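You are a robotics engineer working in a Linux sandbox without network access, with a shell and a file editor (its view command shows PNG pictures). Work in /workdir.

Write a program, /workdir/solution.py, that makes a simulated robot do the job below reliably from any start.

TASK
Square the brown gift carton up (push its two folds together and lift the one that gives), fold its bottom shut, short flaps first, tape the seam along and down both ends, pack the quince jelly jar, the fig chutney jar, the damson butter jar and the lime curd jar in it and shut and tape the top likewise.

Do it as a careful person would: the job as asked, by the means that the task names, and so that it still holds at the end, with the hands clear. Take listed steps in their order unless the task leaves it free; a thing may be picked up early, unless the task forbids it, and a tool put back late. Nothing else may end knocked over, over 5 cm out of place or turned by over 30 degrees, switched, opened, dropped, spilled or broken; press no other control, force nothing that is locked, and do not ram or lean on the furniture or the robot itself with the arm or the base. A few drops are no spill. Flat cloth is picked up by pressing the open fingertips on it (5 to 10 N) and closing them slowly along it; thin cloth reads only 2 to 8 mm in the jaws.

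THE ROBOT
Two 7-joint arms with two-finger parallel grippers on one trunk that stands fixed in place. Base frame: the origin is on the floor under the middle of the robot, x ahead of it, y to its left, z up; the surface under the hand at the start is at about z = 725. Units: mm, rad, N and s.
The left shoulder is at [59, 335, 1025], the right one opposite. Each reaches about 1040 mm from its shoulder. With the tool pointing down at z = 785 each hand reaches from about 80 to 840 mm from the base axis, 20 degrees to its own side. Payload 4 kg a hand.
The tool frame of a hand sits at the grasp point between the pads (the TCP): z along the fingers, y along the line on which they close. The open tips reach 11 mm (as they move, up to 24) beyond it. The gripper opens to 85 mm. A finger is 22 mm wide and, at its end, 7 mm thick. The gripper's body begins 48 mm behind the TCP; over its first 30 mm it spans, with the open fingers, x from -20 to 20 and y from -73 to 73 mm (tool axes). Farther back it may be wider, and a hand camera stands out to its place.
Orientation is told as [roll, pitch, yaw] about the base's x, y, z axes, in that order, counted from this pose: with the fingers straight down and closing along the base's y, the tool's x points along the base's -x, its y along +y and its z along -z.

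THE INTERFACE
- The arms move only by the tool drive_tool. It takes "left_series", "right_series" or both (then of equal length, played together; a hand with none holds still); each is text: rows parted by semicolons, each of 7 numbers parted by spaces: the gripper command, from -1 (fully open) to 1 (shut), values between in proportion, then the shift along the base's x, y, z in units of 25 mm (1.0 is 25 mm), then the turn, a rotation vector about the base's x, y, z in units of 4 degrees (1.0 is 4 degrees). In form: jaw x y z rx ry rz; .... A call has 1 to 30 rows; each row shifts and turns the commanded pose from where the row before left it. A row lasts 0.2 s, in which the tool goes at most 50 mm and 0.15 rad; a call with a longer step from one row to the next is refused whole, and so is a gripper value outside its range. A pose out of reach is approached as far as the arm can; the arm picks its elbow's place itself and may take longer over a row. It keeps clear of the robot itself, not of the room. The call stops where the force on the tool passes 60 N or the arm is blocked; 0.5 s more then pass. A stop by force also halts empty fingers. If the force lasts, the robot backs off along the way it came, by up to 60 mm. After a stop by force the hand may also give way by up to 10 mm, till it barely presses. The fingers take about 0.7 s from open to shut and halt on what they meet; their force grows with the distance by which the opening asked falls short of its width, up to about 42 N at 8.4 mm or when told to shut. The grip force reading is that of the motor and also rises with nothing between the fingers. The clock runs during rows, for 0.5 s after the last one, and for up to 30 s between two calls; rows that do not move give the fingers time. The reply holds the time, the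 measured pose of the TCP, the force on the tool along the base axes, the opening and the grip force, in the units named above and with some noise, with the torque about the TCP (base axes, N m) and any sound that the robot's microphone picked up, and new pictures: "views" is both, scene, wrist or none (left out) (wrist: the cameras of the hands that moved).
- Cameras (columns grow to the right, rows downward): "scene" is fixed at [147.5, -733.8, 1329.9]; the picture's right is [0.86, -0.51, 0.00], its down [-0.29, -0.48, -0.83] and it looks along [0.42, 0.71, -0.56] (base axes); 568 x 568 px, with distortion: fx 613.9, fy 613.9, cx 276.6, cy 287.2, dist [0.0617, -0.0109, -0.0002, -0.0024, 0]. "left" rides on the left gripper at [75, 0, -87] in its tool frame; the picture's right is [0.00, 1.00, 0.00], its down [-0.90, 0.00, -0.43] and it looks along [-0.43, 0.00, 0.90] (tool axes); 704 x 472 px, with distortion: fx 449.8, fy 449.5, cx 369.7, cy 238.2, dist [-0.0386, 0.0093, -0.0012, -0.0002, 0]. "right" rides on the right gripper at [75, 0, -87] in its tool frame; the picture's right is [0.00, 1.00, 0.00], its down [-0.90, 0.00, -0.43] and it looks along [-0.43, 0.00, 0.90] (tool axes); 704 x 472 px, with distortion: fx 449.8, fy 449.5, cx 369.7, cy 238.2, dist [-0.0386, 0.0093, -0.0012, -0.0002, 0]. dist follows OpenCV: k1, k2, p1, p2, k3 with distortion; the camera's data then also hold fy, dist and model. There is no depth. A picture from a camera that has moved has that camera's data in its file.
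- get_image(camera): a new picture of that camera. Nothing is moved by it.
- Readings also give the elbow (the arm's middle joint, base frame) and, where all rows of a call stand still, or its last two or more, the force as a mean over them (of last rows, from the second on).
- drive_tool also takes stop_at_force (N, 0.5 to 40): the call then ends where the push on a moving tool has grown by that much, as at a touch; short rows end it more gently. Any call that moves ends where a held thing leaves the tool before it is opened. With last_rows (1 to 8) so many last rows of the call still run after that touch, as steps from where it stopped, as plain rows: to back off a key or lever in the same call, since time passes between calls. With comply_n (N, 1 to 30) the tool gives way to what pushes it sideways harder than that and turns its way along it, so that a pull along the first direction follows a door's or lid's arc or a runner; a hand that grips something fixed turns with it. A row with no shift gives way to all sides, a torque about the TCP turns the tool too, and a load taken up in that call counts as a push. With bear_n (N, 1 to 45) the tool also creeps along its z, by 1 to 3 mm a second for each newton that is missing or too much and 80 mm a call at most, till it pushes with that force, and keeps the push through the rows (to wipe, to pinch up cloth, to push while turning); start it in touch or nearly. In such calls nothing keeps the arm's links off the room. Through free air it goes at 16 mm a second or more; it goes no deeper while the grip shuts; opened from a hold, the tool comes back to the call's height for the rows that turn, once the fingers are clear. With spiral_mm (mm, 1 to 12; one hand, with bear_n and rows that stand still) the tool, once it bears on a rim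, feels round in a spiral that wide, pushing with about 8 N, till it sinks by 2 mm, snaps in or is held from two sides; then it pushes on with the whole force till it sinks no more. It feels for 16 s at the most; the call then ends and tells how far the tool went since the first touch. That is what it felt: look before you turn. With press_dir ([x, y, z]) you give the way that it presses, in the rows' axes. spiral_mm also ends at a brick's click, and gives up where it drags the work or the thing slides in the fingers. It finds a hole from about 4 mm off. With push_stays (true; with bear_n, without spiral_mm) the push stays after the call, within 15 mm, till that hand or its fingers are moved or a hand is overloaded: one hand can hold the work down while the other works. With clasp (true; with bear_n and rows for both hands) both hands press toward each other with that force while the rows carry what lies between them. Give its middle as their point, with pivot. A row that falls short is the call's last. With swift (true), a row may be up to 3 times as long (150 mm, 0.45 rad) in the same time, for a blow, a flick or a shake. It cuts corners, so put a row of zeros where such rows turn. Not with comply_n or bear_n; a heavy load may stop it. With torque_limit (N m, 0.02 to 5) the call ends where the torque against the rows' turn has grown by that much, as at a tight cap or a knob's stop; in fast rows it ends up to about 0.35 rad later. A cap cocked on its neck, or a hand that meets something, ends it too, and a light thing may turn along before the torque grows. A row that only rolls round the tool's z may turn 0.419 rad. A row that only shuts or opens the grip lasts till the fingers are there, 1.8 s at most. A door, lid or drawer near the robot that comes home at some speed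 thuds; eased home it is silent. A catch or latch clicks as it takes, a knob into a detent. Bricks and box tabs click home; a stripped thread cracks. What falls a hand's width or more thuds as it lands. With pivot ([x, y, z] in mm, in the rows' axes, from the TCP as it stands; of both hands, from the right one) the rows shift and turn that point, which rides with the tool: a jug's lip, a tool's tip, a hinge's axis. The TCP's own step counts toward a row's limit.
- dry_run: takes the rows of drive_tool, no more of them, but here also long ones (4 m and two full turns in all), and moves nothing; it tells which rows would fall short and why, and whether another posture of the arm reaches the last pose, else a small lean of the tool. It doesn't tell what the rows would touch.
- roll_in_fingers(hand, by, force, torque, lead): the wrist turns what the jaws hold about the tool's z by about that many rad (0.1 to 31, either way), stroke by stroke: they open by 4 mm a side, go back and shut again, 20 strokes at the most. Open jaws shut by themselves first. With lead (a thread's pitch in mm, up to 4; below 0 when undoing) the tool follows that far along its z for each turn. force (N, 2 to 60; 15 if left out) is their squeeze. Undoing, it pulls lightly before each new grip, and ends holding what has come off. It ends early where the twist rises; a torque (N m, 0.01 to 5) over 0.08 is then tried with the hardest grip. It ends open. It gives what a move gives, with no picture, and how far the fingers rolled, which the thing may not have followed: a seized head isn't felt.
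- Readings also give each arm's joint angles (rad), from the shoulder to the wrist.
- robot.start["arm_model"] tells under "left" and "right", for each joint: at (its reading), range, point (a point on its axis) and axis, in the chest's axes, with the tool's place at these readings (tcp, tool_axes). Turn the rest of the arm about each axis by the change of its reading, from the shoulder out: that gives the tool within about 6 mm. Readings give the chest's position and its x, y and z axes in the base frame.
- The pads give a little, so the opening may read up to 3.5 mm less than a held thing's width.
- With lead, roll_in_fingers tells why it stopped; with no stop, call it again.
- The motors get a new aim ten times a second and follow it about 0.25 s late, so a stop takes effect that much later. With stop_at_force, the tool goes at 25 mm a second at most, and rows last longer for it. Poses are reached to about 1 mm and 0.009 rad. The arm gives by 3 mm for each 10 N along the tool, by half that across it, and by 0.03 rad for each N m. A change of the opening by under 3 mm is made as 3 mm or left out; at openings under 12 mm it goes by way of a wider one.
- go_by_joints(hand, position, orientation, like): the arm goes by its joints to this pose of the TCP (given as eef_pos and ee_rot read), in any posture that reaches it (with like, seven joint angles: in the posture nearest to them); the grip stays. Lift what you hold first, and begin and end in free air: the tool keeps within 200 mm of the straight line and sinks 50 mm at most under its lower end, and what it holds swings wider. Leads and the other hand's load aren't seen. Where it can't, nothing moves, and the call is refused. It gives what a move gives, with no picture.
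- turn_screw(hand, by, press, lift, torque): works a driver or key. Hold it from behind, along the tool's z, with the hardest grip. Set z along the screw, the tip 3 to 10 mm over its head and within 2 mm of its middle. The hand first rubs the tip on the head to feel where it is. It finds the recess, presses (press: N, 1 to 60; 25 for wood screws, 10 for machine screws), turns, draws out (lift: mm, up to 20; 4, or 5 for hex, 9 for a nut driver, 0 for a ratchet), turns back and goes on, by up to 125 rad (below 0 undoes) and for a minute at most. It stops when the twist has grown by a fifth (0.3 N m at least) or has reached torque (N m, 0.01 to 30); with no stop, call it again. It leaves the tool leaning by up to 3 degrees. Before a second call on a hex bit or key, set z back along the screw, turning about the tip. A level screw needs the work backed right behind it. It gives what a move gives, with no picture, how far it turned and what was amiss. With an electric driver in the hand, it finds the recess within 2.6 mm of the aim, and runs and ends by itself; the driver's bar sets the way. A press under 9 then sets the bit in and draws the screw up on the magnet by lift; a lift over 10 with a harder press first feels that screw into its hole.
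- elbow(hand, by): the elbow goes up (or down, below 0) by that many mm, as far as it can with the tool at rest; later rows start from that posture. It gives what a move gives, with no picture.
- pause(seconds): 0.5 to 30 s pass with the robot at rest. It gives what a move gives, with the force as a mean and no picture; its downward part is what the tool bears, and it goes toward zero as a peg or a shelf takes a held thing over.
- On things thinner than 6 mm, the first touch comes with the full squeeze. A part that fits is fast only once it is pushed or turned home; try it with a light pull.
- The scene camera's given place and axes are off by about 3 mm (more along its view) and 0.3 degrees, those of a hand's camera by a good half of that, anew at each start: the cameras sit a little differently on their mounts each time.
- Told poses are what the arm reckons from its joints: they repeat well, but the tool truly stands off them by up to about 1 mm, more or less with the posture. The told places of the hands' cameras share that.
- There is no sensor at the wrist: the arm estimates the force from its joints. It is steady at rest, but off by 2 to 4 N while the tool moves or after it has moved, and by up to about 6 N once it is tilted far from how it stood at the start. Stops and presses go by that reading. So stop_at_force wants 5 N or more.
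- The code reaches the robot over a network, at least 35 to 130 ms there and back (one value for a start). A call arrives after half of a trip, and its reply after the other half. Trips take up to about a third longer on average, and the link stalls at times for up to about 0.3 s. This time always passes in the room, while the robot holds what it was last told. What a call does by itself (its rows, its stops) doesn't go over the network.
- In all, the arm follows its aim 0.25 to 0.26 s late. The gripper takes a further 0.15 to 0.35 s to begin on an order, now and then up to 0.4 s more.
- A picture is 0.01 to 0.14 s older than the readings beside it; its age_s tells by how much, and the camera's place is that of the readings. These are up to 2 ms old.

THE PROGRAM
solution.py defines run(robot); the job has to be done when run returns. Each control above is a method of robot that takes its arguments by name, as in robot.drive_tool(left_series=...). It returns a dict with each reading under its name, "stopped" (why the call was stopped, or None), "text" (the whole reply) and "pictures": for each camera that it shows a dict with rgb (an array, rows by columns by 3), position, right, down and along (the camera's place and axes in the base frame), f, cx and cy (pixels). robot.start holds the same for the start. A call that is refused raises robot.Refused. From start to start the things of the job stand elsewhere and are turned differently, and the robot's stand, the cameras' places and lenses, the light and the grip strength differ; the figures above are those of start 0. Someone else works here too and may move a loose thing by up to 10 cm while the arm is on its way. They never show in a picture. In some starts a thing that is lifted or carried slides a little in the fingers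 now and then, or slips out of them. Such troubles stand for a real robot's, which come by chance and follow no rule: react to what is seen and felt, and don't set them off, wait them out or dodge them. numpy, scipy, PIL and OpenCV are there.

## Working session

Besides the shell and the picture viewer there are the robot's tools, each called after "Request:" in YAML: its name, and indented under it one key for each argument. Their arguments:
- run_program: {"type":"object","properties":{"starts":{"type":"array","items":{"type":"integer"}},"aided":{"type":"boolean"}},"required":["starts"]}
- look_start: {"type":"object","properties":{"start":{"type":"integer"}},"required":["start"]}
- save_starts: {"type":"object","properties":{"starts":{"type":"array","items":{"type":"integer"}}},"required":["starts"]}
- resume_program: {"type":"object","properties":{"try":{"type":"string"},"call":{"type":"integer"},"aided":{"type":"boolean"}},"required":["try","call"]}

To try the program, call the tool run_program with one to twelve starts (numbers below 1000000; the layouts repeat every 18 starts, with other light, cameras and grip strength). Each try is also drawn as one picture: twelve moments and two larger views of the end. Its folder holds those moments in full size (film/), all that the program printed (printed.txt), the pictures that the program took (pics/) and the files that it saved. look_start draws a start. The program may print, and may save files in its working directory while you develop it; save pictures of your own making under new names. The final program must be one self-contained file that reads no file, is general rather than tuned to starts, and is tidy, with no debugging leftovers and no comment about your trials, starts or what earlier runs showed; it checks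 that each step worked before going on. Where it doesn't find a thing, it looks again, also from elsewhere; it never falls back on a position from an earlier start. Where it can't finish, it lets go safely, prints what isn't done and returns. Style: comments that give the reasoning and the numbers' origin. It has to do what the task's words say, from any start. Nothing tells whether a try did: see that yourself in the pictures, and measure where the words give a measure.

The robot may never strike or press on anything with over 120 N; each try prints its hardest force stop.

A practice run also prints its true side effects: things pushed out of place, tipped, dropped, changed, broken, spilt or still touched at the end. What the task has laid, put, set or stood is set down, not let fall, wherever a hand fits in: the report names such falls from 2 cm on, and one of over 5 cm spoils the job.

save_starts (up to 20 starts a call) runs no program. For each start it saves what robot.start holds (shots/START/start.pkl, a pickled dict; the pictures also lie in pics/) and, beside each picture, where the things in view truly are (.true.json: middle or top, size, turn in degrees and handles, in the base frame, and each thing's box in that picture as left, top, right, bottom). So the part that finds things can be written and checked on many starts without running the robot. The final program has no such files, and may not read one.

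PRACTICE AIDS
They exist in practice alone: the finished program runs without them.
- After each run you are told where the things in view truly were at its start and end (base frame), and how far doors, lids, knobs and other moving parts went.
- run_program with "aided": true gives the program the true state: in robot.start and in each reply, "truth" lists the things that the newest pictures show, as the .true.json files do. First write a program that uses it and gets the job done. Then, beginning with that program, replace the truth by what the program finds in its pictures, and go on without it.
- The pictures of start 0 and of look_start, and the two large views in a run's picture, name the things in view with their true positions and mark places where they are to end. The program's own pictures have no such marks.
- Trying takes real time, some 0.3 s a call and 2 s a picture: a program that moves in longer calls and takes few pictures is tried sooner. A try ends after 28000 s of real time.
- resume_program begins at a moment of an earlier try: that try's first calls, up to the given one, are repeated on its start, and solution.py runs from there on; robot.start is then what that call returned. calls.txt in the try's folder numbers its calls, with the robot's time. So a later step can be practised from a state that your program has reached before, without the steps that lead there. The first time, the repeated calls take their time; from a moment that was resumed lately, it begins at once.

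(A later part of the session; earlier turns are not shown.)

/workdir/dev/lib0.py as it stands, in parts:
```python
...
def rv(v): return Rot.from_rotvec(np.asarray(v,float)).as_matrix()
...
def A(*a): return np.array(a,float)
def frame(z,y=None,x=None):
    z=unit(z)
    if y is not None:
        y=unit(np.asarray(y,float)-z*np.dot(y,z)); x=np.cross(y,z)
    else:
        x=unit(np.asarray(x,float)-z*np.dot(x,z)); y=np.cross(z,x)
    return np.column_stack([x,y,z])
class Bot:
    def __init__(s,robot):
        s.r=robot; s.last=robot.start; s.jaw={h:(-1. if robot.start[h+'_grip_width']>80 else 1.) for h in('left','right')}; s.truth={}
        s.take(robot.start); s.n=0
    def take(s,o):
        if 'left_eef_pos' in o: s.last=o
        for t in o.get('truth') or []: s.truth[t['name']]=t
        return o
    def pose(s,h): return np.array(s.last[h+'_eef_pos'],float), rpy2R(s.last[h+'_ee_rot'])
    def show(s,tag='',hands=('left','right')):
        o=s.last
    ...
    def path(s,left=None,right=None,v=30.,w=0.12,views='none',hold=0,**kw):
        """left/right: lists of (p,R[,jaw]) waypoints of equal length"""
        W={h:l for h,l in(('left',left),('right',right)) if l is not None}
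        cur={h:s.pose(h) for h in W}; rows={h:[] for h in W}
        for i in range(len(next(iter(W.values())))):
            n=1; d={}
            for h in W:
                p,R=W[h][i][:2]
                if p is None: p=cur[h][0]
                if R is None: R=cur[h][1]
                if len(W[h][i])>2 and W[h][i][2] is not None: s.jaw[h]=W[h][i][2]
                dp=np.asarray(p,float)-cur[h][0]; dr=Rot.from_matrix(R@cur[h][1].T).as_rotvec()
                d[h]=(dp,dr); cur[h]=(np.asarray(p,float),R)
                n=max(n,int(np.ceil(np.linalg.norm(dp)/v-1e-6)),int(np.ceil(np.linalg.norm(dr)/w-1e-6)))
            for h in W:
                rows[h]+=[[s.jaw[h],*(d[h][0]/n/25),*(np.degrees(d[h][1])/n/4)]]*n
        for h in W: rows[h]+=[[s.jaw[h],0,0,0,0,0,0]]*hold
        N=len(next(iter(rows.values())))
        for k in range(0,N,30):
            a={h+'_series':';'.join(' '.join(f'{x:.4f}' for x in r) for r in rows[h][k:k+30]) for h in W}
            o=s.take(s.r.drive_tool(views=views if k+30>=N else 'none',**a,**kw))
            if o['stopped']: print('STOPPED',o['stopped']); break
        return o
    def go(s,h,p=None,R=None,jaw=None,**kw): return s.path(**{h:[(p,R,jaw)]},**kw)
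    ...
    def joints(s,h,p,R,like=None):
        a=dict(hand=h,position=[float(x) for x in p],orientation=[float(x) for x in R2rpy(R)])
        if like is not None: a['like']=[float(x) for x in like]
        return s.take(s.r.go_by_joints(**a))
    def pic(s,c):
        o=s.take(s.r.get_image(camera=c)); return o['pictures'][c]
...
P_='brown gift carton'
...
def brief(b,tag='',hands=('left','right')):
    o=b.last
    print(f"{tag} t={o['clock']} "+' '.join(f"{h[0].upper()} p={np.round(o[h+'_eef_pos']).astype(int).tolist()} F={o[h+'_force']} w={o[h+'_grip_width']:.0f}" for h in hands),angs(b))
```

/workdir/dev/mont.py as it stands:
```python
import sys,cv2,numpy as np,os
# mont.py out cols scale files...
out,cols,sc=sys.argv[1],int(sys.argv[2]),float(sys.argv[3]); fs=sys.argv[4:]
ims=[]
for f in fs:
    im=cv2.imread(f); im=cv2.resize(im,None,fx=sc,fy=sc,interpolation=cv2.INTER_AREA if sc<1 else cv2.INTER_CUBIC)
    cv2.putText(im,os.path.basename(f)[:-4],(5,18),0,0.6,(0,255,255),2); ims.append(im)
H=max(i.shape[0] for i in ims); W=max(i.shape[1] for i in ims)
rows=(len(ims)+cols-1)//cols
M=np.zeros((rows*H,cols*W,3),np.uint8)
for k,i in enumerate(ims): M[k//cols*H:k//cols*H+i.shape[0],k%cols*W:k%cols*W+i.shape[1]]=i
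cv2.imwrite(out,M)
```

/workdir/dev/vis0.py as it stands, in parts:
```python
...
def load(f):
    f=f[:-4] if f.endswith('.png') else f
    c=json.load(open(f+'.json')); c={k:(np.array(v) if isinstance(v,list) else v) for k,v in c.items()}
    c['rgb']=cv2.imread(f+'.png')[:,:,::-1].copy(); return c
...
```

View /workdir/runs/004_start17/film.png

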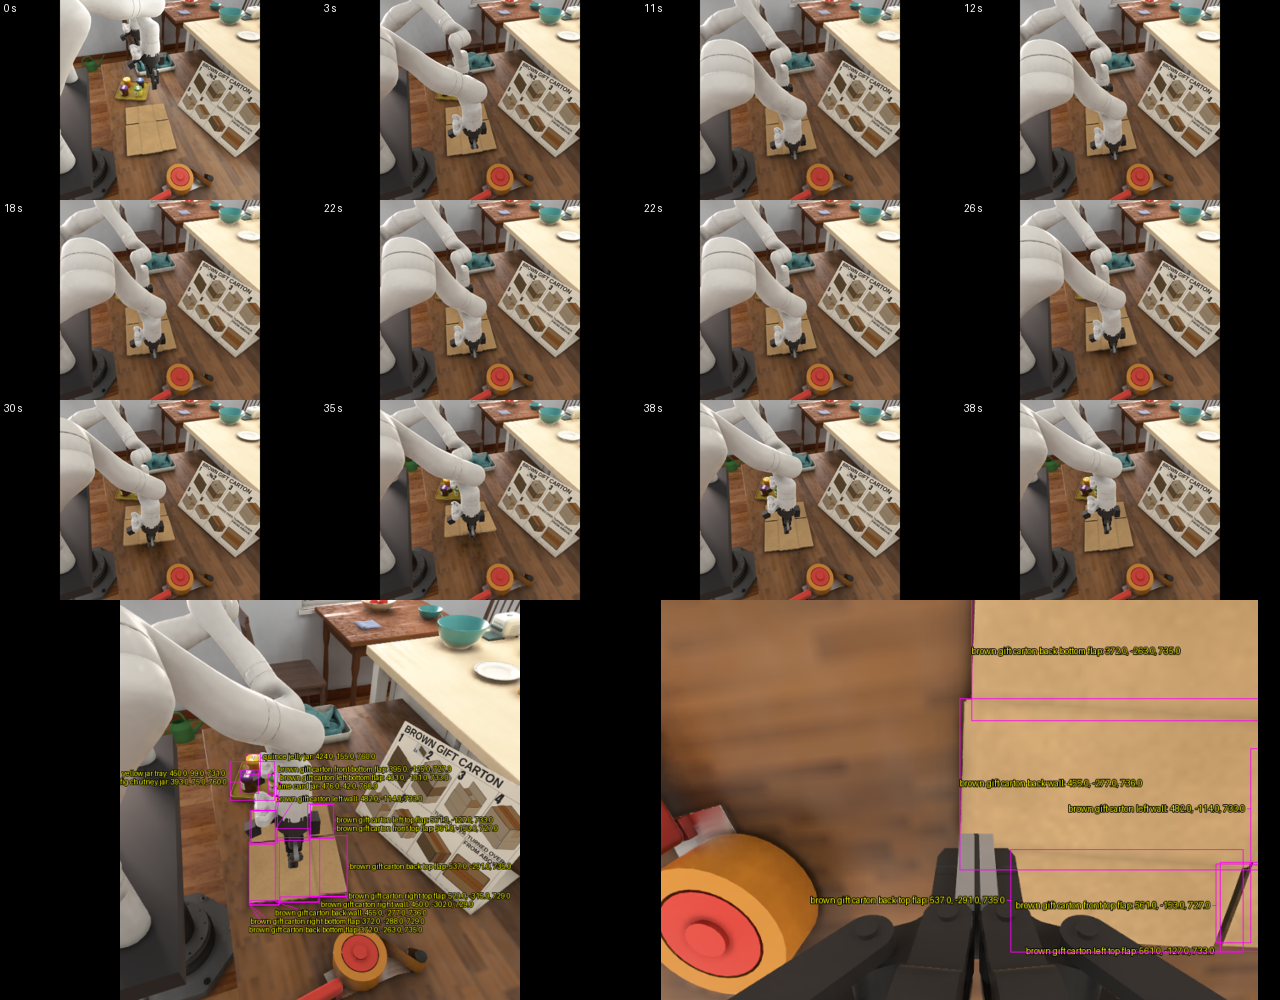

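```bash
cd /workdir/dev; cat > e3.py <<'EOF'
def cframe(b):
    c=b.truth[P_]; a=np.radians(c['yaw']); u=A(np.cos(a),np.sin(a),0); v=A(-np.sin(a),np.cos(a),0)
    return A(*c['centre'][:2],725),u,v
def run(robot):
    b=Bot(robot); t0=time.time(); Z=A(0,0,1)
    O,u,v=cframe(b)
    R=frame(-Z,x=-u)
    tipz=24+1.
    pl=O+u*(-95-11-5)+Z*tipz; pr=O+u*(235+11+5)+Z*tipz
    b.path(left=[(pl+Z*80,R,1)],right=[(pr+Z*80,R,1)],views='none'); brief(b,'above')
    b.path(left=[(pl,R)],right=[(pr,R)],views='wrist'); brief(b,'down')
    for k in range(3,14):
        b.path(left=[(pl+u*(1.2*k),R)],right=[(pr-u*(1.2*k),R)],v=2,hold=2); brief(b,f'push{k}')
        if abs(b.last['left_force'][1])>35: break
    b.pic('scene'); b.pic('left'); b.pic('right')
    print(time.time()-t0)
EOF
cat lib0.py e3.py > ../solution.py
```

```text
(no output)
```

Request:
run_program:
  starts: [17]
  aided: true

```text
start 17: the program ran to its end; ended at 90 s after 26 calls; force stops 1, the hardest at 61 N; side effects: pc carton right is still touched; pc left is still touched; picture: runs/005_start17/film.png
truly, at the start (base frame, mm): brown gift carton middle [478.0, -160.0, 727.0], turned -97.0 degrees; quince jelly jar middle [424.0, 155.0, 760.0], turned -123.0 degrees; brown gift carton inside top [436.0, -154.0, 798.0], turned -97.0 degrees; fig chutney jar middle [393.0, 75.0, 760.0], turned -114.0 degrees; damson butter jar middle [508.0, 123.0, 760.0], turned -105.0 degrees; lime curd jar middle [476.0, 42.0, 760.0], turned -96.0 degrees; yellow jar tray middle [450.0, 99.0, 731.0], turned -111.0 degrees; brown gift carton back wall middle [460.0, -298.0, 736.0], turned to 178.0 degrees (shut 90.0, open 0.0); brown gift carton left wall middle [481.0, -135.0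, 733.0], turned to 2.0 degrees (shut 90.0, open 0.0); brown gift carton left top flap middle [560.0, -145.0, 733.0], turned to 0.0 degrees (shut 90.0, open 0.0); brown gift carton back top flap middle [543.0, -309.0, 736.0], turned to 0.0 degrees (shut 90.0, open 0.0); brown gift carton front top flap middle [561.0, -171.0, 727.0], turned to 0.0 degrees (shut 90.0, open 0.0); brown gift carton right wall middle [457.0, -324.0, 729.0], turned to 2.0 degrees (shut 90.0, open 0.0); brown gift carton right top flap middle [536.0, -334.0, 729.0], turned to -0.0 degrees (shut 90.0, open 0.0); brown gift carton left bottom flap middle [402.0, -124.0, 733.0], turned to 0.0 degrees (shut 90.0, open 0.0); brown gift carton back bottom flap middle [377.0, -288.0, 736.0], turned to 0.0 degrees (shut 90.0, open 0.0)
truly, at the end (base frame, mm): brown gift carton inside top [437.0, -144.0, 799.0], turned -97.0 degrees; fig chutney jar middle [405.0, 55.0, 760.0], turned -114.0 degrees; lime curd jar middle [490.0, 23.0, 760.0], turned -96.0 degrees; brown gift carton right wall middle [458.0, -313.0, 729.0], turned to 2.0 degrees (shut 90.0, open 0.0); brown gift carton back wall middle [461.0, -288.0, 736.0], turned to 178.0 degrees (shut 90.0, open 0.0); brown gift carton left wall middle [482.0, -124.0, 733.0], turned to 2.0 degrees (shut 90.0, open 0.0); yellow jar tray middle [463.0, 79.0, 731.0], turned -111.0 degrees; brown gift carton right bottom flap middle [379.0, -303.0, 729.0], turned to -0.0 degrees (shut 90.0, open 0.0); brown gift carton right top flap middle [538.0, -323.0, 729.0], turned to -0.0 degrees (shut 90.0, open 0.0); brown gift carton left top flap middle [561.0, -134.0, 733.0], turned to 0.0 degrees (shut 90.0, open 0.0); brown gift carton back bottom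 flap middle [378.0, -278.0, 736.0], turned to 0.0 degrees (shut 90.0, open 0.0); brown gift carton back top flap middle [545.0, -298.0, 736.0], turned to 0.0 degrees (shut 90.0, open 0.0); brown gift carton left bottom flap middle [402.0, -114.0, 733.0], turned to 0.0 degrees (shut 90.0, open 0.0); brown gift carton front top flap middle [562.0, -159.0, 727.0], turned to -0.0 degrees (shut 90.0, open 0.0); brown gift carton front bottom flap middle [395.0, -139.0, 727.0], turned to -0.0 degrees (shut 90.0, open 0.0); red tape gun middle [485.0, -568.0, 754.0], turned 10.0 degrees
truly, parts that move: brown gift carton back wall turns from 90 (shut) to 0 (open) degrees: 178 at the start, 178 to 178 on the way, 178 at the end; brown gift carton left wall turns from 90 (shut) to 0 (open) degrees: 2 at the start, 2 to 2 on the way, 2 at the end; brown gift carton left top flap turns from 90 (shut) to 0 (open) degrees: 0 at the start, 0 to 0 on the way, 0 at the end; brown gift carton back top flap turns from 90 (shut) to 0 (open) degrees: 0 at the start, 0 to 0 on the way, 0 at the end; brown gift carton front top flap turns from 90 (shut) to 0 (open) degrees: 0 at the start, 0 to 0 on the way, -0 at the end; brown gift carton right wall turns from 90 (shut) to 0 (open) degrees: 2 at the start, 2 to 2 on the way, 2 at the end; brown gift carton right top flap turns from 90 (shut) to 0 (open) degrees: -0 at the start, -0 to -0 on the way, -0 at the end; brown gift carton left bottom flap turns from 90 (shut) to 0 (open) degrees: 0 at the start, 0 to 0 on the way, 0 at the end
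w=0 R p=[454, -384, 855] F=[0.7, 0.3, 0.2] w=0 c=[478.0, -160.0, 727.0] yaw=-97.0 tilt=0 LW=2 RW=2 BW=178 b:0,-0,?,0 t:0,-0,0,0 
down t=4.3 L p=[496, -17, 851] F=[0.9, 1.5, 0.7] w=0 R p=[452, -389, 829] F=[1.1, 0.8, 0.6] w=0 c=[478.0, -160.0, 727.0] yaw=-97.0 tilt=0 LW=2 RW=2 BW=178 b:0,-0,?,0 t:0,-0,0,0 
push3 t=16.6 L p=[498, -5, 780] F=[0.0, -0.1, 1.4] w=0 R p=[447, -406, 749] F=[1.5, 0.2, 4.0] w=0 c=[478.0, -160.0, 727.0] yaw=-97.0 tilt=0 LW=2 RW=2 BW=178 b:0,-0,?,0 t:0,-0,0,0 
push4 t=24.0 L p=[502, 0, 754] F=[-3.7, 1.1, 8.5] w=0 R p=[448, -404, 749] F=[1.6, -1.7, 4.1] w=0 c=[478.0, -160.0, 727.0] yaw=-97.0 tilt=0 LW=2 RW=2 BW=178 b:0,-0,?,0 t:0,-0,0,0 
push5 t=31.3 L p=[506, -2, 754] F=[-3.1, 2.6, 21.1] w=0 R p=[447, -403, 749] F=[2.5, -0.8, 3.3] w=0 c=[478.0, -159.0, 727.0] yaw=-98.0 tilt=0 LW=2 RW=2 BW=178 b:0,-0,?,0 t:0,-0,0,0 
push6 t=38.6 L p=[514, -2, 754] F=[0.7, 1.5, 31.4] w=0 R p=[447, -403, 749] F=[1.8, -0.2, 3.8] w=0 c=[478.0, -159.0, 727.0] yaw=-98.0 tilt=0 LW=2 RW=2 BW=178 b:0,-0,?,0 t:0,-0,0,0 
push7 t=46.4 L p=[513, -2, 754] F=[-1.0, 5.2, 43.9] w=0 R p=[450, -400, 749] F=[0.6, -1.5, 2.8] w=0 c=[477.0, -156.0, 727.0] yaw=-97.0 tilt=0 LW=2 RW=2 BW=178 b:0,-0,?,0 t:0,-0,0,0 
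push8 t=54.1 L p=[513, -2, 753] F=[-3.2, 9.1, 53.0] w=0 R p=[450, -400, 749] F=[1.3, -1.4, 2.5] w=0 c=[477.0, -156.0, 727.0] yaw=-97.0 tilt=0 LW=2 RW=2 BW=178 b:0,-0,?,0 t:0,-0,0,0 
STOPPED stopped in row 19 (left hand): the force on the tool passed its limit at 61 N (the readings are from after the stop); the commanded pose is now the measured one
push9 t=58.4 L p=[514, -2, 754] F=[-1.6, -0.4, 4.5] w=0 R p=[450, -399, 749] F=[-0.2, -0.8, 4.1] w=0 c=[478.0, -154.0, 727.0] yaw=-97.0 tilt=0 LW=2 RW=2 BW=178 b:0,-0,?,0 t:0,-0,0,0 
push10 t=66.3 L p=[515, -7, 754] F=[-0.6, 6.7, 13.0] w=0 R p=[450, -399, 749] F=[0.2, -1.0, 3.6] w=0 c=[478.0, -154.0, 727.0] yaw=-97.0 tilt=0 LW=2 RW=2 BW=178 b:0,-0,?,0 t:0,-0,0,0 
push11 t=74.0 L p=[516, -8, 754] F=[-1.5, 10.0, 22.3] w=0 R p=[451, -396, 749] F=[0.6, -2.0, 2.9] w=0 c=[478.0, -151.0, 727.0] yaw=-97.0 tilt=0 LW=2 RW=2 BW=178 b:0,-0,?,0 t:0,-0,0,0 
push12 t=81.7 L p=[516, -10, 754] F=[-1.3, 12.4, 28.6] w=0 R p=[448, -395, 749] F=[1.6, -1.1, 2.3] w=0 c=[478.0, -151.0, 727.0] yaw=-97.0 tilt=0 LW=2 RW=2 BW=178 b:0,-0,?,0 t:0,-0,0,0 
push13 t=89.5 L p=[514, -20, 754] F=[0.7, 4.0, 33.5] w=0 R p=[447, -393, 749] F=[0.3, -2.1, 3.0] w=0 c=[479.0, -149.0, 727.0] yaw=-97.0 tilt=0 LW=2 RW=2 BW=178 b:0,-0,?,0 t:0,-0,0,0 
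177.72546482086182
```

```bash
cd /workdir; python3 dev/mont.py tmp/m.png 3 0.8 runs/005_start17/film/0[13]*.png runs/005_start17/film/11*.png; head -3 runs/005_start17/printed.txt | cut -c1-300
```

```text
above t=3.5 L p=[495, -18, 852] F=[1.1, 2.4, 1.0] w=0 R p=[454, -384, 855] F=[0.7, 0.3, 0.2] w=0 c=[478.0, -160.0, 727.0] yaw=-97.0 tilt=0 LW=2 RW=2 BW=178 b:0,-0,?,0 t:0,-0,0,0 
down t=4.3 L p=[496, -17, 851] F=[0.9, 1.5, 0.7] w=0 R p=[452, -389, 829] F=[1.1, 0.8, 0.6] w=0 c=[478.0, -160.0, 727.0] yaw=-97.0 tilt=0 LW=2 RW=2 BW=178 b:0,-0,?,0 t:0,-0,0,0 
push3 t=16.6 L p=[498, -5, 780] F=[0.0, -0.1, 1.4] w=0 R p=[447, -406, 749] F=[1.5, 0.2, 4.0] w=0 c=[478.0, -160.0, 727.0] yaw=-97.0 tilt=0 LW=2 RW=2 BW=178 b:0,-0,?,0 t:0,-0,0,0 
```

View /workdir/tmp/m.png

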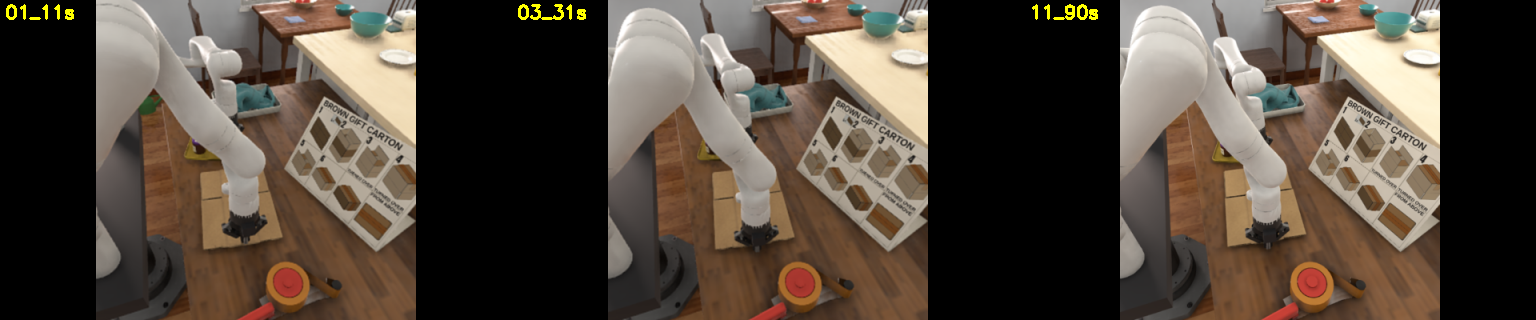

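```bash
cd /workdir/dev; python3 - <<'EOF'
s=open('lib0.py').read()
s=s.replace("""        if 'left_eef_pos' in o: s.last=o
""","""        if 'left_eef_pos' in o: s.last=o
        for l in o.get('text','').split('\\n'):
            if l and not l.startswith(('clock','left_','right_','chest','left joints allow','right joints allow','pictures','truth')): print('   #',l[:260])
""")
s=s.replace("""            if o['stopped']: print('STOPPED',o['stopped']); break
        return o""","""            if o['stopped']: break
        if not o['stopped'] and not kw.get('bear_n'):
            for h in W:
                e=np.linalg.norm(s.pose(h)[0]-cur[h][0])
                if e>20: raise RuntimeError(f'{h} short by {e:.0f}')
        return o""")
s+='''
Z=A(0,0,1)
def cframe(b):
    c=b.truth[P_]; a=np.radians(c['yaw']); u=A(np.cos(a),np.sin(a),0); v=A(-np.sin(a),np.cos(a),0)
    return A(*c['centre'][:2],725),u,v
'''
open('lib0.py','w').write(s)
EOF
cat > e3.py <<'EOF'
def run(robot):
    b=Bot(robot); t0=time.time()
    O,u,v=cframe(b)
    R=frame(-Z,x=-u); RL=frame(-Z,x=u)
    tipz=24+1.5
    pl=O+u*(-95-11-5)+Z*tipz; pr=O+u*(235+11+5)+Z*tipz
    b.path(left=[(pl+Z*100,RL,1)],right=[(pr+Z*100,R,1)],views='none'); brief(b,'above')
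    b.path(left=[(pl,RL)],right=[(pr,R)],views='wrist'); brief(b,'down')
    for k in range(3,14):
        b.path(left=[(pl+u*(1.2*k),RL)],right=[(pr-u*(1.2*k),R)],v=2,hold=2); brief(b,f'push{k}')
        if abs(b.last['left_force'][1])>35: break
    b.pic('left'); b.pic('right')
    print(time.time()-t0)
EOF
cat lib0.py e3.py > ../solution.py
```

```text
(no output)
```

Request:
run_program:
  starts: [17]
  aided: true

```text
start 17: the program ran to its end; ended at 19 s after 13 calls; force stops 0; side effects: pc carton is still touched; pc carton right is still touched; pc carton back is still touched; pc carton left is still touched; picture: runs/006_start17/film.png
truly, at the start (base frame, mm): brown gift carton middle [478.0, -160.0, 727.0], turned -97.0 degrees; quince jelly jar middle [424.0, 155.0, 760.0], turned -123.0 degrees; brown gift carton inside top [436.0, -154.0, 798.0], turned -97.0 degrees; fig chutney jar middle [393.0, 75.0, 760.0], turned -114.0 degrees; damson butter jar middle [508.0, 123.0, 760.0], turned -105.0 degrees; lime curd jar middle [476.0, 42.0, 760.0], turned -96.0 degrees; yellow jar tray middle [450.0, 99.0, 731.0], turned -111.0 degrees; brown gift carton back wall middle [460.0, -298.0, 736.0], turned to 178.0 degrees (shut 90.0, open 0.0); brown gift carton left wall middle [481.0, -135.0, 733.0], turned to 2.0 degrees (shut 90.0, open 0.0); brown gift carton left top flap middle [560.0, -145.0, 733.0], turned to 0.0 degrees (shut 90.0, open 0.0); brown gift carton back top flap middle [543.0, -309.0, 736.0], turned to 0.0 degrees (shut 90.0, open 0.0); brown gift carton front top flap middle [561.0, -171.0, 727.0], turned to 0.0 degrees (shut 90.0, open 0.0); brown gift carton right wall middle [457.0,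 -324.0, 729.0], turned to 2.0 degrees (shut 90.0, open 0.0); brown gift carton right top flap middle [536.0, -334.0, 729.0], turned to -0.0 degrees (shut 90.0, open 0.0); brown gift carton left bottom flap middle [402.0, -124.0, 733.0], turned to 0.0 degrees (shut 90.0, open 0.0); brown gift carton back bottom flap middle [377.0, -288.0, 736.0], turned to 0.0 degrees (shut 90.0, open 0.0)
truly, at the end (base frame, mm): brown gift carton middle [479.0, -159.0, 727.0], turned -98.0 degrees; brown gift carton inside top [437.0, -153.0, 799.0], turned -98.0 degrees; fig chutney jar middle [393.0, 75.0, 760.0], turned -114.0 degrees; brown gift carton left wall middle [482.0, -134.0, 733.0], turned to 2.1 degrees (shut 90.0, open 0.0); brown gift carton right wall middle [457.0, -323.0, 729.0], turned to 2.1 degrees (shut 90.0, open 0.0); brown gift carton back wall middle [460.0, -297.0, 736.0], turned to 178.0 degrees (shut 90.0, open 0.0); brown gift carton left top flap middle [561.0, -144.0, 733.0], turned to 0.0 degrees (shut 90.0, open 0.0); brown gift carton right top flap middle [536.0, -333.0, 729.0], turned to -0.0 degrees (shut 90.0, open 0.0); brown gift carton left bottom flap middle [403.0, -123.0, 733.0], turned to 0.0 degrees (shut 90.0, open 0.0); brown gift carton right bottom flap middle [378.0, -312.0, 729.0], turned to -0.0 degrees (shut 90.0, open 0.0); brown gift carton back top flap middle [543.0, -308.0, 736.0], turned to 0.0 degrees (shut 90.0, open 0.0); brown gift carton front top flap middle [562.0, -170.0, 727.0], turned to 0.0 degrees (shut 90.0, open 0.0); brown gift carton back bottom flap middle [377.0, -286.0, 736.0], turned to 0.0 degrees (shut 90.0, open 0.0); brown gift carton front bottom flap middle [396.0, -148.0, 727.0], turned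 to 0.0 degrees (shut 90.0, open 0.0); yellow jar tray middle [450.0, 99.0, 731.0], turned -111.0 degrees; red tape gun middle [485.0, -568.0, 754.0], turned 10.0 degrees
truly, parts that move: brown gift carton back wall turns from 90 (shut) to 0 (open) degrees: 178 at the start, 177.9 to 178 on the way, 178 at the end; brown gift carton left wall turns from 90 (shut) to 0 (open) degrees: 2 at the start, 2 to 2.1 on the way, 2.1 at the end; brown gift carton left top flap turns from 90 (shut) to 0 (open) degrees: 0 at the start, 0 to 0 on the way, 0 at the end; brown gift carton back top flap turns from 90 (shut) to 0 (open) degrees: 0 at the start, 0 to 0 on the way, 0 at the end; brown gift carton front top flap turns from 90 (shut) to 0 (open) degrees: 0 at the start, 0 to 0 on the way, 0 at the end; brown gift carton right wall turns from 90 (shut) to 0 (open) degrees: 2 at the start, 2 to 2.1 on the way, 2.1 at the end; brown gift carton right top flap turns from 90 (shut) to 0 (open) degrees: -0 at the start, -0 to -0 on the way, -0 at the end; brown gift carton left bottom flap turns from 90 (shut) to 0 (open) degrees: 0 at the start, 0 to 0 on the way, 0 at the end
above t=3.6 L p=[492, -50, 849] F=[0.7, 2.4, 0.7] w=0 R p=[447, -409, 850] F=[1.9, 1.0, 0.3] w=0 c=[478.0, -160.0, 727.0] yaw=-97.0 tilt=0 LW=2 RW=2 BW=178 b:0,-0,?,0 t:0,-0,0,0 
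down t=5.2 L p=[491, -49, 752] F=[1.9, -0.3, 1.1] w=0 R p=[448, -409, 751] F=[2.3, 1.7, 1.0] w=0 c=[478.0, -160.0, 727.0] yaw=-97.0 tilt=0 LW=2 RW=2 BW=178 b:0,-0,?,0 t:0,-0,0,0 
push3 t=6.8 L p=[491, -54, 750] F=[0.7, 1.1, 0.7] w=0 R p=[448, -406, 751] F=[2.2, 1.8, 0.3] w=0 c=[478.0, -160.0, 727.0] yaw=-97.0 tilt=0 LW=2 RW=2 BW=178 b:0,-0,0,0 t:0,-0,0,0 
push4 t=8.2 L p=[491, -54, 750] F=[1.5, 0.7, 1.2] w=0 R p=[448, -404, 750] F=[0.9, 0.6, 0.4] w=0 c=[478.0, -160.0, 727.0] yaw=-97.0 tilt=0 LW=2 RW=2 BW=178 b:0,-0,0,0 t:0,-0,0,0 
push5 t=9.3 L p=[491, -55, 750] F=[2.6, 2.2, 2.4] w=0 R p=[448, -404, 750] F=[0.5, -1.6, 0.3] w=0 c=[478.0, -160.0, 727.0] yaw=-97.0 tilt=0 LW=2 RW=2 BW=178 b:0,-0,0,0 t:0,-0,0,0 
push6 t=10.5 L p=[492, -55, 750] F=[1.9, 3.8, 0.9] w=0 R p=[447, -403, 750] F=[0.2, -4.3, 0.7] w=0 c=[478.0, -160.0, 727.0] yaw=-98.0 tilt=0 LW=2 RW=2 BW=178 b:0,-0,0,0 t:0,-0,0,0 
push7 t=11.8 L p=[492, -55, 750] F=[1.8, 7.5, 1.1] w=0 R p=[448, -403, 750] F=[-0.4, -7.8, 0.8] w=0 c=[478.0, -160.0, 727.0] yaw=-97.0 tilt=0 LW=2 RW=2 BW=178 b:0,-0,0,0 t:0,-0,0,0 
push8 t=13.4 L p=[492, -55, 750] F=[1.4, 13.6, 3.2] w=0 R p=[448, -403, 750] F=[-0.9, -13.9, 0.2] w=0 c=[478.0, -160.0, 727.0] yaw=-97.0 tilt=0 LW=2 RW=2 BW=178 b:0,-0,0,0 t:0,-0,0,0 
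push9 t=15.0 L p=[492, -55, 750] F=[2.0, 22.3, 6.2] w=0 R p=[448, -403, 751] F=[-2.4, -21.5, 0.6] w=0 c=[478.0, -160.0, 727.0] yaw=-98.0 tilt=0 LW=2 RW=2 BW=178 b:0,-0,0,0 t:0,-0,0,0 
push10 t=16.7 L p=[492, -55, 750] F=[3.2, 30.4, 5.6] w=0 R p=[448, -403, 751] F=[-3.2, -31.0, 1.4] w=0 c=[479.0, -159.0, 727.0] yaw=-97.0 tilt=0 LW=2 RW=2 BW=178 b:0,-0,0,0 t:0,-0,0,0 
push11 t=18.7 L p=[492, -55, 750] F=[7.0, 37.5, 7.8] w=0 R p=[448, -402, 751] F=[-4.3, -39.7, 2.0] w=0 c=[479.0, -159.0, 727.0] yaw=-98.0 tilt=0 LW=2 RW=2 BW=178 b:0,-0,0,0 t:0,-0,0,0 
   # taken
   # taken
47.137271881103516
```

```bash
cd /workdir/dev; cat > e4.py <<'EOF'
def run(robot):
    b=Bot(robot); t0=time.time()
    O,u,v=cframe(b)
    R=frame(-Z,x=-u); RL=frame(-Z,x=u)
    tipz=24+1.5
    pl=O+u*(-95-11-5)+Z*tipz; pr=O+u*(235+11+5)+Z*tipz
    b.path(left=[(pl+Z*100,RL,1),(pl,RL)],right=[(pr+Z*100,R,1),(pr,R)],views='none')
    pl=pl+u*9; pr=pr-u*9
    b.path(left=[(pl,RL)],right=[(pr,R)],v=2,hold=2); brief(b,'push')
    for h in [5,10,15,20,30,40,50,60]:
        du=330-np.sqrt(330**2-h*h)
        b.path(left=[(pl+u*du+Z*h,RL)],right=[(pr,R)],v=3,hold=2); brief(b,f'lift{h}')
    print(time.time()-t0)
EOF
cat lib0.py e4.py > ../solution.py
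```

```text
(no output)
```

Request:
run_program:
  starts: [17]
  aided: true

```text
start 17: the program ran to its end; ended at 20 s after 10 calls; force stops 0; side effects: pc carton is still touched; pc carton back is still touched; pc carton left is still touched; picture: runs/007_start17/film.png
truly, at the start (base frame, mm): brown gift carton middle [478.0, -160.0, 727.0], turned -97.0 degrees; quince jelly jar middle [424.0, 155.0, 760.0], turned -123.0 degrees; brown gift carton inside top [436.0, -154.0, 798.0], turned -97.0 degrees; fig chutney jar middle [393.0, 75.0, 760.0], turned -114.0 degrees; damson butter jar middle [508.0, 123.0, 760.0], turned -105.0 degrees; lime curd jar middle [476.0, 42.0, 760.0], turned -96.0 degrees; yellow jar tray middle [450.0, 99.0, 731.0], turned -111.0 degrees; brown gift carton back wall middle [460.0, -298.0, 736.0], turned to 178.0 degrees (shut 90.0, open 0.0); brown gift carton left wall middle [481.0, -135.0, 733.0], turned to 2.0 degrees (shut 90.0, open 0.0); brown gift carton left top flap middle [560.0, -145.0, 733.0], turned to 0.0 degrees (shut 90.0, open 0.0); brown gift carton back top flap middle [543.0, -309.0, 736.0], turned to 0.0 degrees (shut 90.0, open 0.0); brown gift carton front top flap middle [561.0, -171.0, 727.0], turned to 0.0 degrees (shut 90.0, open 0.0); brown gift carton right wall middle [457.0, -324.0, 729.0], turned to 2.0 degrees (shut 90.0, open 0.0); brown gift carton right top flap middle [536.0, -334.0, 729.0], turned to -0.0 degrees (shut 90.0, open 0.0); brown gift carton left bottom flap middle [402.0, -124.0, 733.0], turned to 0.0 degrees (shut 90.0, open 0.0); brown gift carton back bottom flap middle [377.0, -288.0, 736.0], turned to 0.0 degrees (shut 90.0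, open 0.0)
truly, at the end (base frame, mm): brown gift carton middle [478.0, -163.0, 758.0], turned -98.0 degrees; quince jelly jar middle [424.0, 155.0, 760.0], turned -123.0 degrees; brown gift carton inside top [433.0, -180.0, 826.0], turned -98.0 degrees; fig chutney jar middle [393.0, 75.0, 760.0], turned -114.0 degrees; damson butter jar middle [508.0, 123.0, 760.0], turned -105.0 degrees; lime curd jar middle [476.0, 42.0, 760.0], turned -96.0 degrees; brown gift carton left wall middle [481.0, -144.0, 796.0], turned to 21.2 degrees (shut 90.0, open 0.0); brown gift carton right wall middle [457.0, -322.0, 729.0], turned to 21.2 degrees (shut 90.0, open 0.0); brown gift carton back wall middle [459.0, -302.0, 767.0], turned to 158.8 degrees (shut 90.0, open 0.0); brown gift carton right top flap middle [536.0, -332.0, 729.0], turned to 0.0 degrees (shut 90.0, open 0.0); brown gift carton left top flap middle [560.0, -154.0, 796.0], turned to 0.0 degrees (shut 90.0, open 0.0); brown gift carton left bottom flap middle [402.0, -133.0, 796.0], turned to -0.0 degrees (shut 90.0, open 0.0); brown gift carton right bottom flap middle [378.0, -311.0, 729.0], turned to -0.0 degrees (shut 90.0, open 0.0); brown gift carton back top flap middle [542.0, -314.0, 767.0], turned to 0.0 degrees (shut 90.0, open 0.0); brown gift carton back bottom flap middle [376.0, -291.0, 767.0], turned to -0.0 degrees (shut 90.0, open 0.0); brown gift carton front top flap middle [561.0, -174.0, 758.0], turned to -0.0 degrees (shut 90.0, open 0.0)
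truly, parts that move: brown gift carton back wall turns from 90 (shut) to 0 (open) degrees: 178 at the start, 158.8 to 178 on the way, 158.8 at the end; brown gift carton left wall turns from 90 (shut) to 0 (open) degrees: 2 at the start, 2 to 21.2 on the way, 21.2 at the end; brown gift carton left top flap turns from 90 (shut) to 0 (open) degrees: 0 at the start, 0 to 0 on the way, 0 at the end; brown gift carton back top flap turns from 90 (shut) to 0 (open) degrees: 0 at the start, 0 to 0 on the way, 0 at the end; brown gift carton front top flap turns from 90 (shut) to 0 (open) degrees: 0 at the start, 0 to 0 on the way, -0 at the end; brown gift carton right wall turns from 90 (shut) to 0 (open) degrees: 2 at the start, 2 to 21.2 on the way, 21.2 at the end; brown gift carton right top flap turns from 90 (shut) to 0 (open) degrees: -0 at the start, -0 to -0 on the way, 0 at the end; brown gift carton left bottom flap turns from 90 (shut) to 0 (open) degrees: 0 at the start, 0 to 0 on the way, -0 at the end
push t=6.3 L p=[491, -55, 750] F=[1.9, 7.3, 2.6] w=0 R p=[448, -404, 751] F=[1.5, -4.2, 0.6] w=0 c=[478.0, -160.0, 727.0] yaw=-98.0 tilt=0 LW=2 RW=2 BW=178 b:0,-0,0,0 t:0,-0,0,0 
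lift5 t=7.9 L p=[491, -55, 754] F=[2.6, 10.4, -0.3] w=0 R p=[448, -403, 750] F=[0.4, -8.6, -0.4] w=0 c=[478.0, -159.0, 729.0] yaw=-98.0 tilt=1 LW=2 RW=2 BW=178 b:0,-0,0,0 t:0,-0,0,0 
lift10 t=9.5 L p=[491, -55, 760] F=[2.6, 14.3, 0.8] w=0 R p=[448, -403, 750] F=[-0.3, -13.4, -0.3] w=0 c=[478.0, -159.0, 734.0] yaw=-98.0 tilt=2 LW=2 RW=2 BW=178 b:0,-0,0,0 t:0,-0,0,0 
lift15 t=11.0 L p=[492, -55, 764] F=[2.7, 20.7, 0.1] w=0 R p=[448, -404, 751] F=[-0.6, -19.1, 1.1] w=0 c=[479.0, -160.0, 737.0] yaw=-98.0 tilt=2 LW=2 RW=2 BW=178 b:0,-0,0,0 t:0,-0,0,0 
lift20 t=12.6 L p=[492, -56, 771] F=[4.1, 23.2, 1.1] w=0 R p=[448, -403, 751] F=[-1.1, -23.3, 0.9] w=0 c=[478.0, -160.0, 737.0] yaw=-98.0 tilt=6 LW=8 RW=8 BW=172 b:-0,-0,0,-0 t:0,0,-0,0 
lift30 t=14.3 L p=[491, -57, 781] F=[3.6, 28.7, 2.2] w=0 R p=[448, -403, 751] F=[-2.9, -27.5, 0.7] w=0 c=[478.0, -160.0, 742.0] yaw=-98.0 tilt=9 LW=11 RW=11 BW=169 b:-0,-0,0,-0 t:0,0,-0,0 
lift40 t=16.1 L p=[491, -58, 792] F=[4.5, 31.7, 4.4] w=0 R p=[448, -402, 751] F=[-2.8, -32.7, 0.7] w=0 c=[478.0, -160.0, 747.0] yaw=-98.0 tilt=13 LW=14 RW=14 BW=166 b:-0,-0,0,-0 t:0,0,-0,0 
lift50 t=17.9 L p=[492, -61, 801] F=[4.0, 33.6, 6.9] w=0 R p=[448, -402, 750] F=[-5.4, -35.6, 0.9] w=0 c=[479.0, -161.0, 752.0] yaw=-98.0 tilt=16 LW=18 RW=18 BW=162 b:-0,-0,0,-0 t:0,0,-0,0 
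lift60 t=19.6 L p=[491, -64, 813] F=[5.1, 36.5, 10.7] w=0 R p=[448, -402, 750] F=[-6.0, -37.1, 0.5] w=0 c=[478.0, -163.0, 758.0] yaw=-98.0 tilt=19 LW=21 RW=21 BW=159 b:-0,-0,0,-0 t:0,0,-0,0 
48.468851804733276
```

```bash
cd /workdir/dev; python3 - <<'EOF'
s=open('lib0.py').read()
s=s.replace("s.take(robot.start); s.n=0","s.take(robot.start); s.n=0; s.cmd={h:s.pose(h) for h in('left','right')}")
s=s.replace("cur={h:s.pose(h) for h in W}","cur={h:s.cmd[h] for h in W}")
s=s.replace("""        if not o['stopped'] and not kw.get('bear_n'):
""","""        for h in W: s.cmd[h]=s.pose(h) if o['stopped'] or kw.get('bear_n') else cur[h]
        if not o['stopped'] and not kw.get('bear_n'):
""")
s=s.replace("        return s.take(s.r.go_by_joints(**a))","        o=s.take(s.r.go_by_joints(**a)); s.cmd[h]=s.pose(h); return o")
s=s.replace("'pictures','truth'","'pictures','truth','taken'")
s+='''
import builtins,os
class Rec:
    """records replies; replays those of an earlier try up to call n"""
    def __init__(s,robot,src=None,n=0):
        s.r=robot; s.Refused=robot.Refused; s.k=0; s.n=n; s.old=[]
        if src:
            with open(f'/workdir/runs/{src}/rec.pkl','rb') as f:
                try:
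                    while True: s.old.append(pickle.load(f))
                except EOFError: pass
        s.f=open('rec.pkl','wb'); s.start=s.old[0][2] if src else robot.start
        pickle.dump(('start',None,s.start),s.f); s.p=builtins.print
        if n: builtins.print=lambda *a,**k:None
    def __getattr__(s,name):
        def call(**kw):
            s.k+=1
            if s.k<=s.n:
                nm,a,o=s.old[s.k]
                if nm!=name or a!=kw: s.p('REPLAY MISMATCH',s.k,nm,name)
                if s.k==s.n: builtins.print=s.p
            else:
                try: o=getattr(s.r,name)(**kw)
                except s.r.Refused as e: o=('refused',str(e))
            pickle.dump((name,kw,o),s.f); s.f.flush()
            if isinstance(o,tuple): raise s.r.Refused(o[1])
            return o
        return call
'''
s=s.replace("""print(f"{tag} t={o['clock']} "+""","""print(f"[{getattr(b.r,'k','')}] {tag} t={o['clock']} "+""")
open('lib0.py','w').write(s)
EOF
cat > e5.py <<'EOF'
def run(robot):
    b=Bot(Rec(robot)); t0=time.time(); print(os.getcwd())
    O,u,v=cframe(b)
    R=frame(-Z,x=-u); RL=frame(-Z,x=u)
    tipz=24+1.5
    pl=O+u*(-95-11-5)+Z*tipz; pr=O+u*(235+11+5)+Z*tipz
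    b.path(left=[(pl+Z*100,RL,1),(pl,RL)],right=[(pr+Z*100,R,1),(pr,R)],views='none')
    pl=pl+u*10; pr=pr-u*10
    b.path(left=[(pl,RL)],right=[(pr,R)],v=2,hold=2); brief(b,'push')
    for h in [5,10,15,20,25]:
        du=330-np.sqrt(330**2-h*h)
        b.path(left=[(pl+u*du+Z*h,RL)],right=[(pr,R)],v=3,hold=2); brief(b,f'lift{h}')
    B=O+u*95
    def PL(th,sq=2):
        t=np.radians(th); r=190-sq
        return B-u*(r*np.cos(t)+3.5*np.sin(t)+11)+Z*(tipz+r*np.sin(t)-min(th/10,4))
    def PR(lean):
        tip=O+u*(235+1)+Z*2
        Rl=rv(v*np.radians(lean))@R
        return (tip-Rl@A(11,0,24)+Z*22*np.sin(np.radians(lean)),Rl)
    for th in [15,25,35,45,55,65,75,85,90]:
        b.path(left=[(PL(th),RL)],right=[PR(max(0,th-35)*0.7)],v=8,hold=2); brief(b,f'th{th}')
    b.pic('scene')
    b.go('left',PL(90)-u*60+Z*30,v=8); brief(b,'rel')
    b.take(b.r.pause(seconds=3)); brief(b,'wait')
    b.pic('scene')
    print(time.time()-t0)
EOF
cat lib0.py e5.py > ../solution.py
```

```text
(no output)
```

Request:
run_program:
  starts: [17]
  aided: true

```text
start 17: the program crashed; ended at 22 s after 12 calls; force stops 0; side effects: pc carton is still touched; pc carton back is still touched; picture: runs/008_start17/film.png
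truly, at the start (base frame, mm): brown gift carton middle [478.0, -160.0, 727.0], turned -97.0 degrees; quince jelly jar middle [424.0, 155.0, 760.0], turned -123.0 degrees; brown gift carton inside top [436.0, -154.0, 798.0], turned -97.0 degrees; fig chutney jar middle [393.0, 75.0, 760.0], turned -114.0 degrees; damson butter jar middle [508.0, 123.0, 760.0], turned -105.0 degrees; lime curd jar middle [476.0, 42.0, 760.0], turned -96.0 degrees; yellow jar tray middle [450.0, 99.0, 731.0], turned -111.0 degrees; brown gift carton back wall middle [460.0, -298.0, 736.0], turned to 178.0 degrees (shut 90.0, open 0.0); brown gift carton left wall middle [481.0, -135.0, 733.0], turned to 2.0 degrees (shut 90.0, open 0.0); brown gift carton left top flap middle [560.0, -145.0, 733.0], turned to 0.0 degrees (shut 90.0, open 0.0); brown gift carton back top flap middle [543.0, -309.0, 736.0], turned to 0.0 degrees (shut 90.0, open 0.0); brown gift carton front top flap middle [561.0, -171.0, 727.0], turned to 0.0 degrees (shut 90.0, open 0.0); brown gift carton right wall middle [457.0, -324.0, 729.0], turned to 2.0 degrees (shut 90.0, open 0.0); brown gift carton right top flap middle [536.0, -334.0, 729.0], turned to -0.0 degrees (shut 90.0, open 0.0); brown gift carton left bottom flap middle [402.0, -124.0, 733.0], turned to 0.0 degrees (shut 90.0, open 0.0); brown gift carton back bottom flap middle [377.0, -288.0, 736.0], turned to 0.0 degrees (shut 90.0, open 0.0)
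truly, at the end (base frame, mm): brown gift carton middle [479.0, -206.0, 840.0], turned -100.0 degrees; quince jelly jar middle [424.0, 155.0, 760.0], turned -123.0 degrees; fig chutney jar middle [393.0, 75.0, 760.0], turned -114.0 degrees; damson butter jar middle [508.0, 123.0, 760.0], turned -105.0 degrees; lime curd jar middle [476.0, 42.0, 760.0], turned -96.0 degrees; brown gift carton left wall middle [483.0, -187.0, 858.0], turned to 2.0 degrees (shut 90.0, open 0.0); brown gift carton back wall middle [458.0, -331.0, 782.0], turned to 178.0 degrees (shut 90.0, open 0.0); brown gift carton left bottom flap middle [404.0, -173.0, 858.0], turned to 0.0 degrees (shut 90.0, open 0.0); brown gift carton left top flap middle [562.0, -200.0, 857.0], turned to 0.0 degrees (shut 90.0, open 0.0); brown gift carton back top flap middle [540.0, -345.0, 782.0], turned to 0.0 degrees (shut 90.0, open 0.0); brown gift carton back bottom flap middle [375.0, -317.0, 783.0], turned to 0.0 degrees (shut 90.0, open 0.0); brown gift carton front bottom flap middle [397.0, -192.0, 841.0], turned to 0.0 degrees (shut 90.0, open 0.0); brown gift carton front top flap middle [562.0, -220.0, 840.0], turned to 0.0 degrees (shut 90.0, open 0.0); red tape gun middle [485.0, -568.0, 754.0], turned 10.0 degrees; yellow jar tray middle [450.0, 99.0, 731.0], turned -111.0 degrees; parcel leaflet middle [839.0, -294.0, 858.0], turned -72.0 degrees
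truly, parts that move: brown gift carton back wall turns from 90 (shut) to 0 (open) degrees: 178 at the start, 178 to 178 on the way, 178 at the end; brown gift carton left wall turns from 90 (shut) to 0 (open) degrees: 2 at the start, 2 to 2 on the way, 2 at the end; brown gift carton left top flap turns from 90 (shut) to 0 (open) degrees: 0 at the start, 0 to 0 on the way, 0 at the end; brown gift carton back top flap turns from 90 (shut) to 0 (open) degrees: 0 at the start, 0 to 0 on the way, 0 at the end; brown gift carton front top flap turns from 90 (shut) to 0 (open) degrees: 0 at the start, 0 to 0 on the way, 0 at the end; brown gift carton right wall turns from 90 (shut) to 0 (open) degrees: 2 at the start, 2 to 2 on the way, 2 at the end; brown gift carton right top flap turns from 90 (shut) to 0 (open) degrees: -0 at the start, -0 to -0 on the way, -0 at the end; brown gift carton left bottom flap turns from 90 (shut) to 0 (open) degrees: 0 at the start, 0 to 0 on the way, 0 at the end
[2] push t=6.3 L p=[492, -55, 749] F=[1.4, 8.8, 2.9] w=0 R p=[447, -403, 751] F=[1.2, -5.6, 0.4] w=0 c=[478.0, -159.0, 727.0] yaw=-98.0 tilt=0 LW=2 RW=2 BW=178 b:0,-0,0,0 t:0,-0,0,0 
[3] lift5 t=7.7 L p=[492, -55, 753] F=[3.1, 7.4, 0.4] w=0 R p=[448, -403, 751] F=[1.0, -6.0, 0.5] w=0 c=[478.0, -159.0, 729.0] yaw=-98.0 tilt=1 LW=2 RW=2 BW=178 b:0,-0,0,0 t:0,-0,0,0 
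[4] lift10 t=9.1 L p=[492, -55, 758] F=[2.7, 8.2, -1.0] w=0 R p=[448, -403, 751] F=[1.0, -6.2, 0.5] w=0 c=[478.0, -159.0, 733.0] yaw=-98.0 tilt=2 LW=2 RW=2 BW=178 b:0,-0,0,0 t:0,-0,0,0 
[5] lift15 t=10.4 L p=[492, -55, 763] F=[1.1, 7.0, -1.6] w=0 R p=[448, -403, 751] F=[0.9, -6.4, 0.6] w=0 c=[478.0, -160.0, 736.0] yaw=-98.0 tilt=2 LW=2 RW=2 BW=178 b:0,-0,0,0 t:0,-0,0,0 
[6] lift20 t=11.8 L p=[492, -55, 768] F=[2.1, 6.7, -0.9] w=0 R p=[448, -403, 751] F=[0.9, -6.4, 0.6] w=0 c=[478.0, -159.0, 740.0] yaw=-98.0 tilt=3 LW=2 RW=2 BW=178 b:0,-0,0,0 t:0,-0,0,0 
[7] lift25 t=13.1 L p=[492, -55, 773] F=[1.9, 7.7, -0.6] w=0 R p=[448, -403, 751] F=[1.0, -6.2, 0.7] w=0 c=[478.0, -159.0, 744.0] yaw=-98.0 tilt=4 LW=2 RW=2 BW=178 b:0,-0,0,0 t:0,-0,0,0 
[8] th15 t=14.7 L p=[492, -60, 796] F=[0.9, 3.0, -0.8] w=0 R p=[447, -407, 751] F=[1.1, -2.0, 1.1] w=0 c=[478.0, -164.0, 760.0] yaw=-98.0 tilt=8 LW=2 RW=2 BW=178 b:0,-0,0,0 t:0,-0,0,0 
[9] th25 t=16.6 L p=[491, -68, 826] F=[0.9, 7.7, 0.7] w=0 R p=[446, -409, 750] F=[1.2, -5.6, 1.2] w=0 c=[477.0, -170.0, 781.0] yaw=-98.0 tilt=13 LW=2 RW=2 BW=178 b:0,-0,0,0 t:0,-0,0,0 
[10] th35 t=18.3 L p=[492, -79, 854] F=[1.7, 13.8, 3.3] w=0 R p=[446, -412, 749] F=[-0.7, -12.0, 1.2] w=0 c=[477.0, -178.0, 801.0] yaw=-98.0 tilt=19 LW=2 RW=2 BW=178 b:0,-0,0,0 t:0,-0,0,0 
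[11] th45 t=20.3 L p=[492, -95, 881] F=[3.8, 22.6, 8.4] w=0 R p=[444, -420, 750] F=[-2.8, -19.0, -2.0] w=0 c=[478.0, -191.0, 821.0] yaw=-99.0 tilt=23 LW=2 RW=2 BW=178 b:0,-0,0,0 t:0,-0,0,0 
Traceback (most recent call last):
  File "solution.py", line 138, in run
    b.path(left=[(PL(th),RL)],right=[PR(max(0,th-35)*0.7)],v=8,hold=2); brief(b,f'th{th}')
    ~~~~~~^^^^^^^^^^^^^^^^^^^^^^^^^^^^^^^^^^^^^^^^^^^^^^^^^^^^^^^^^^^^
  File "solution.py", line 60, in path
    if e>20: raise RuntimeError(f'{h} short by {e:.0f}')
             ^^^^^^^^^^^^^^^^^^^^^^^^^^^^^^^^^^^^^^^^^^^
RuntimeError: left short by 25
```

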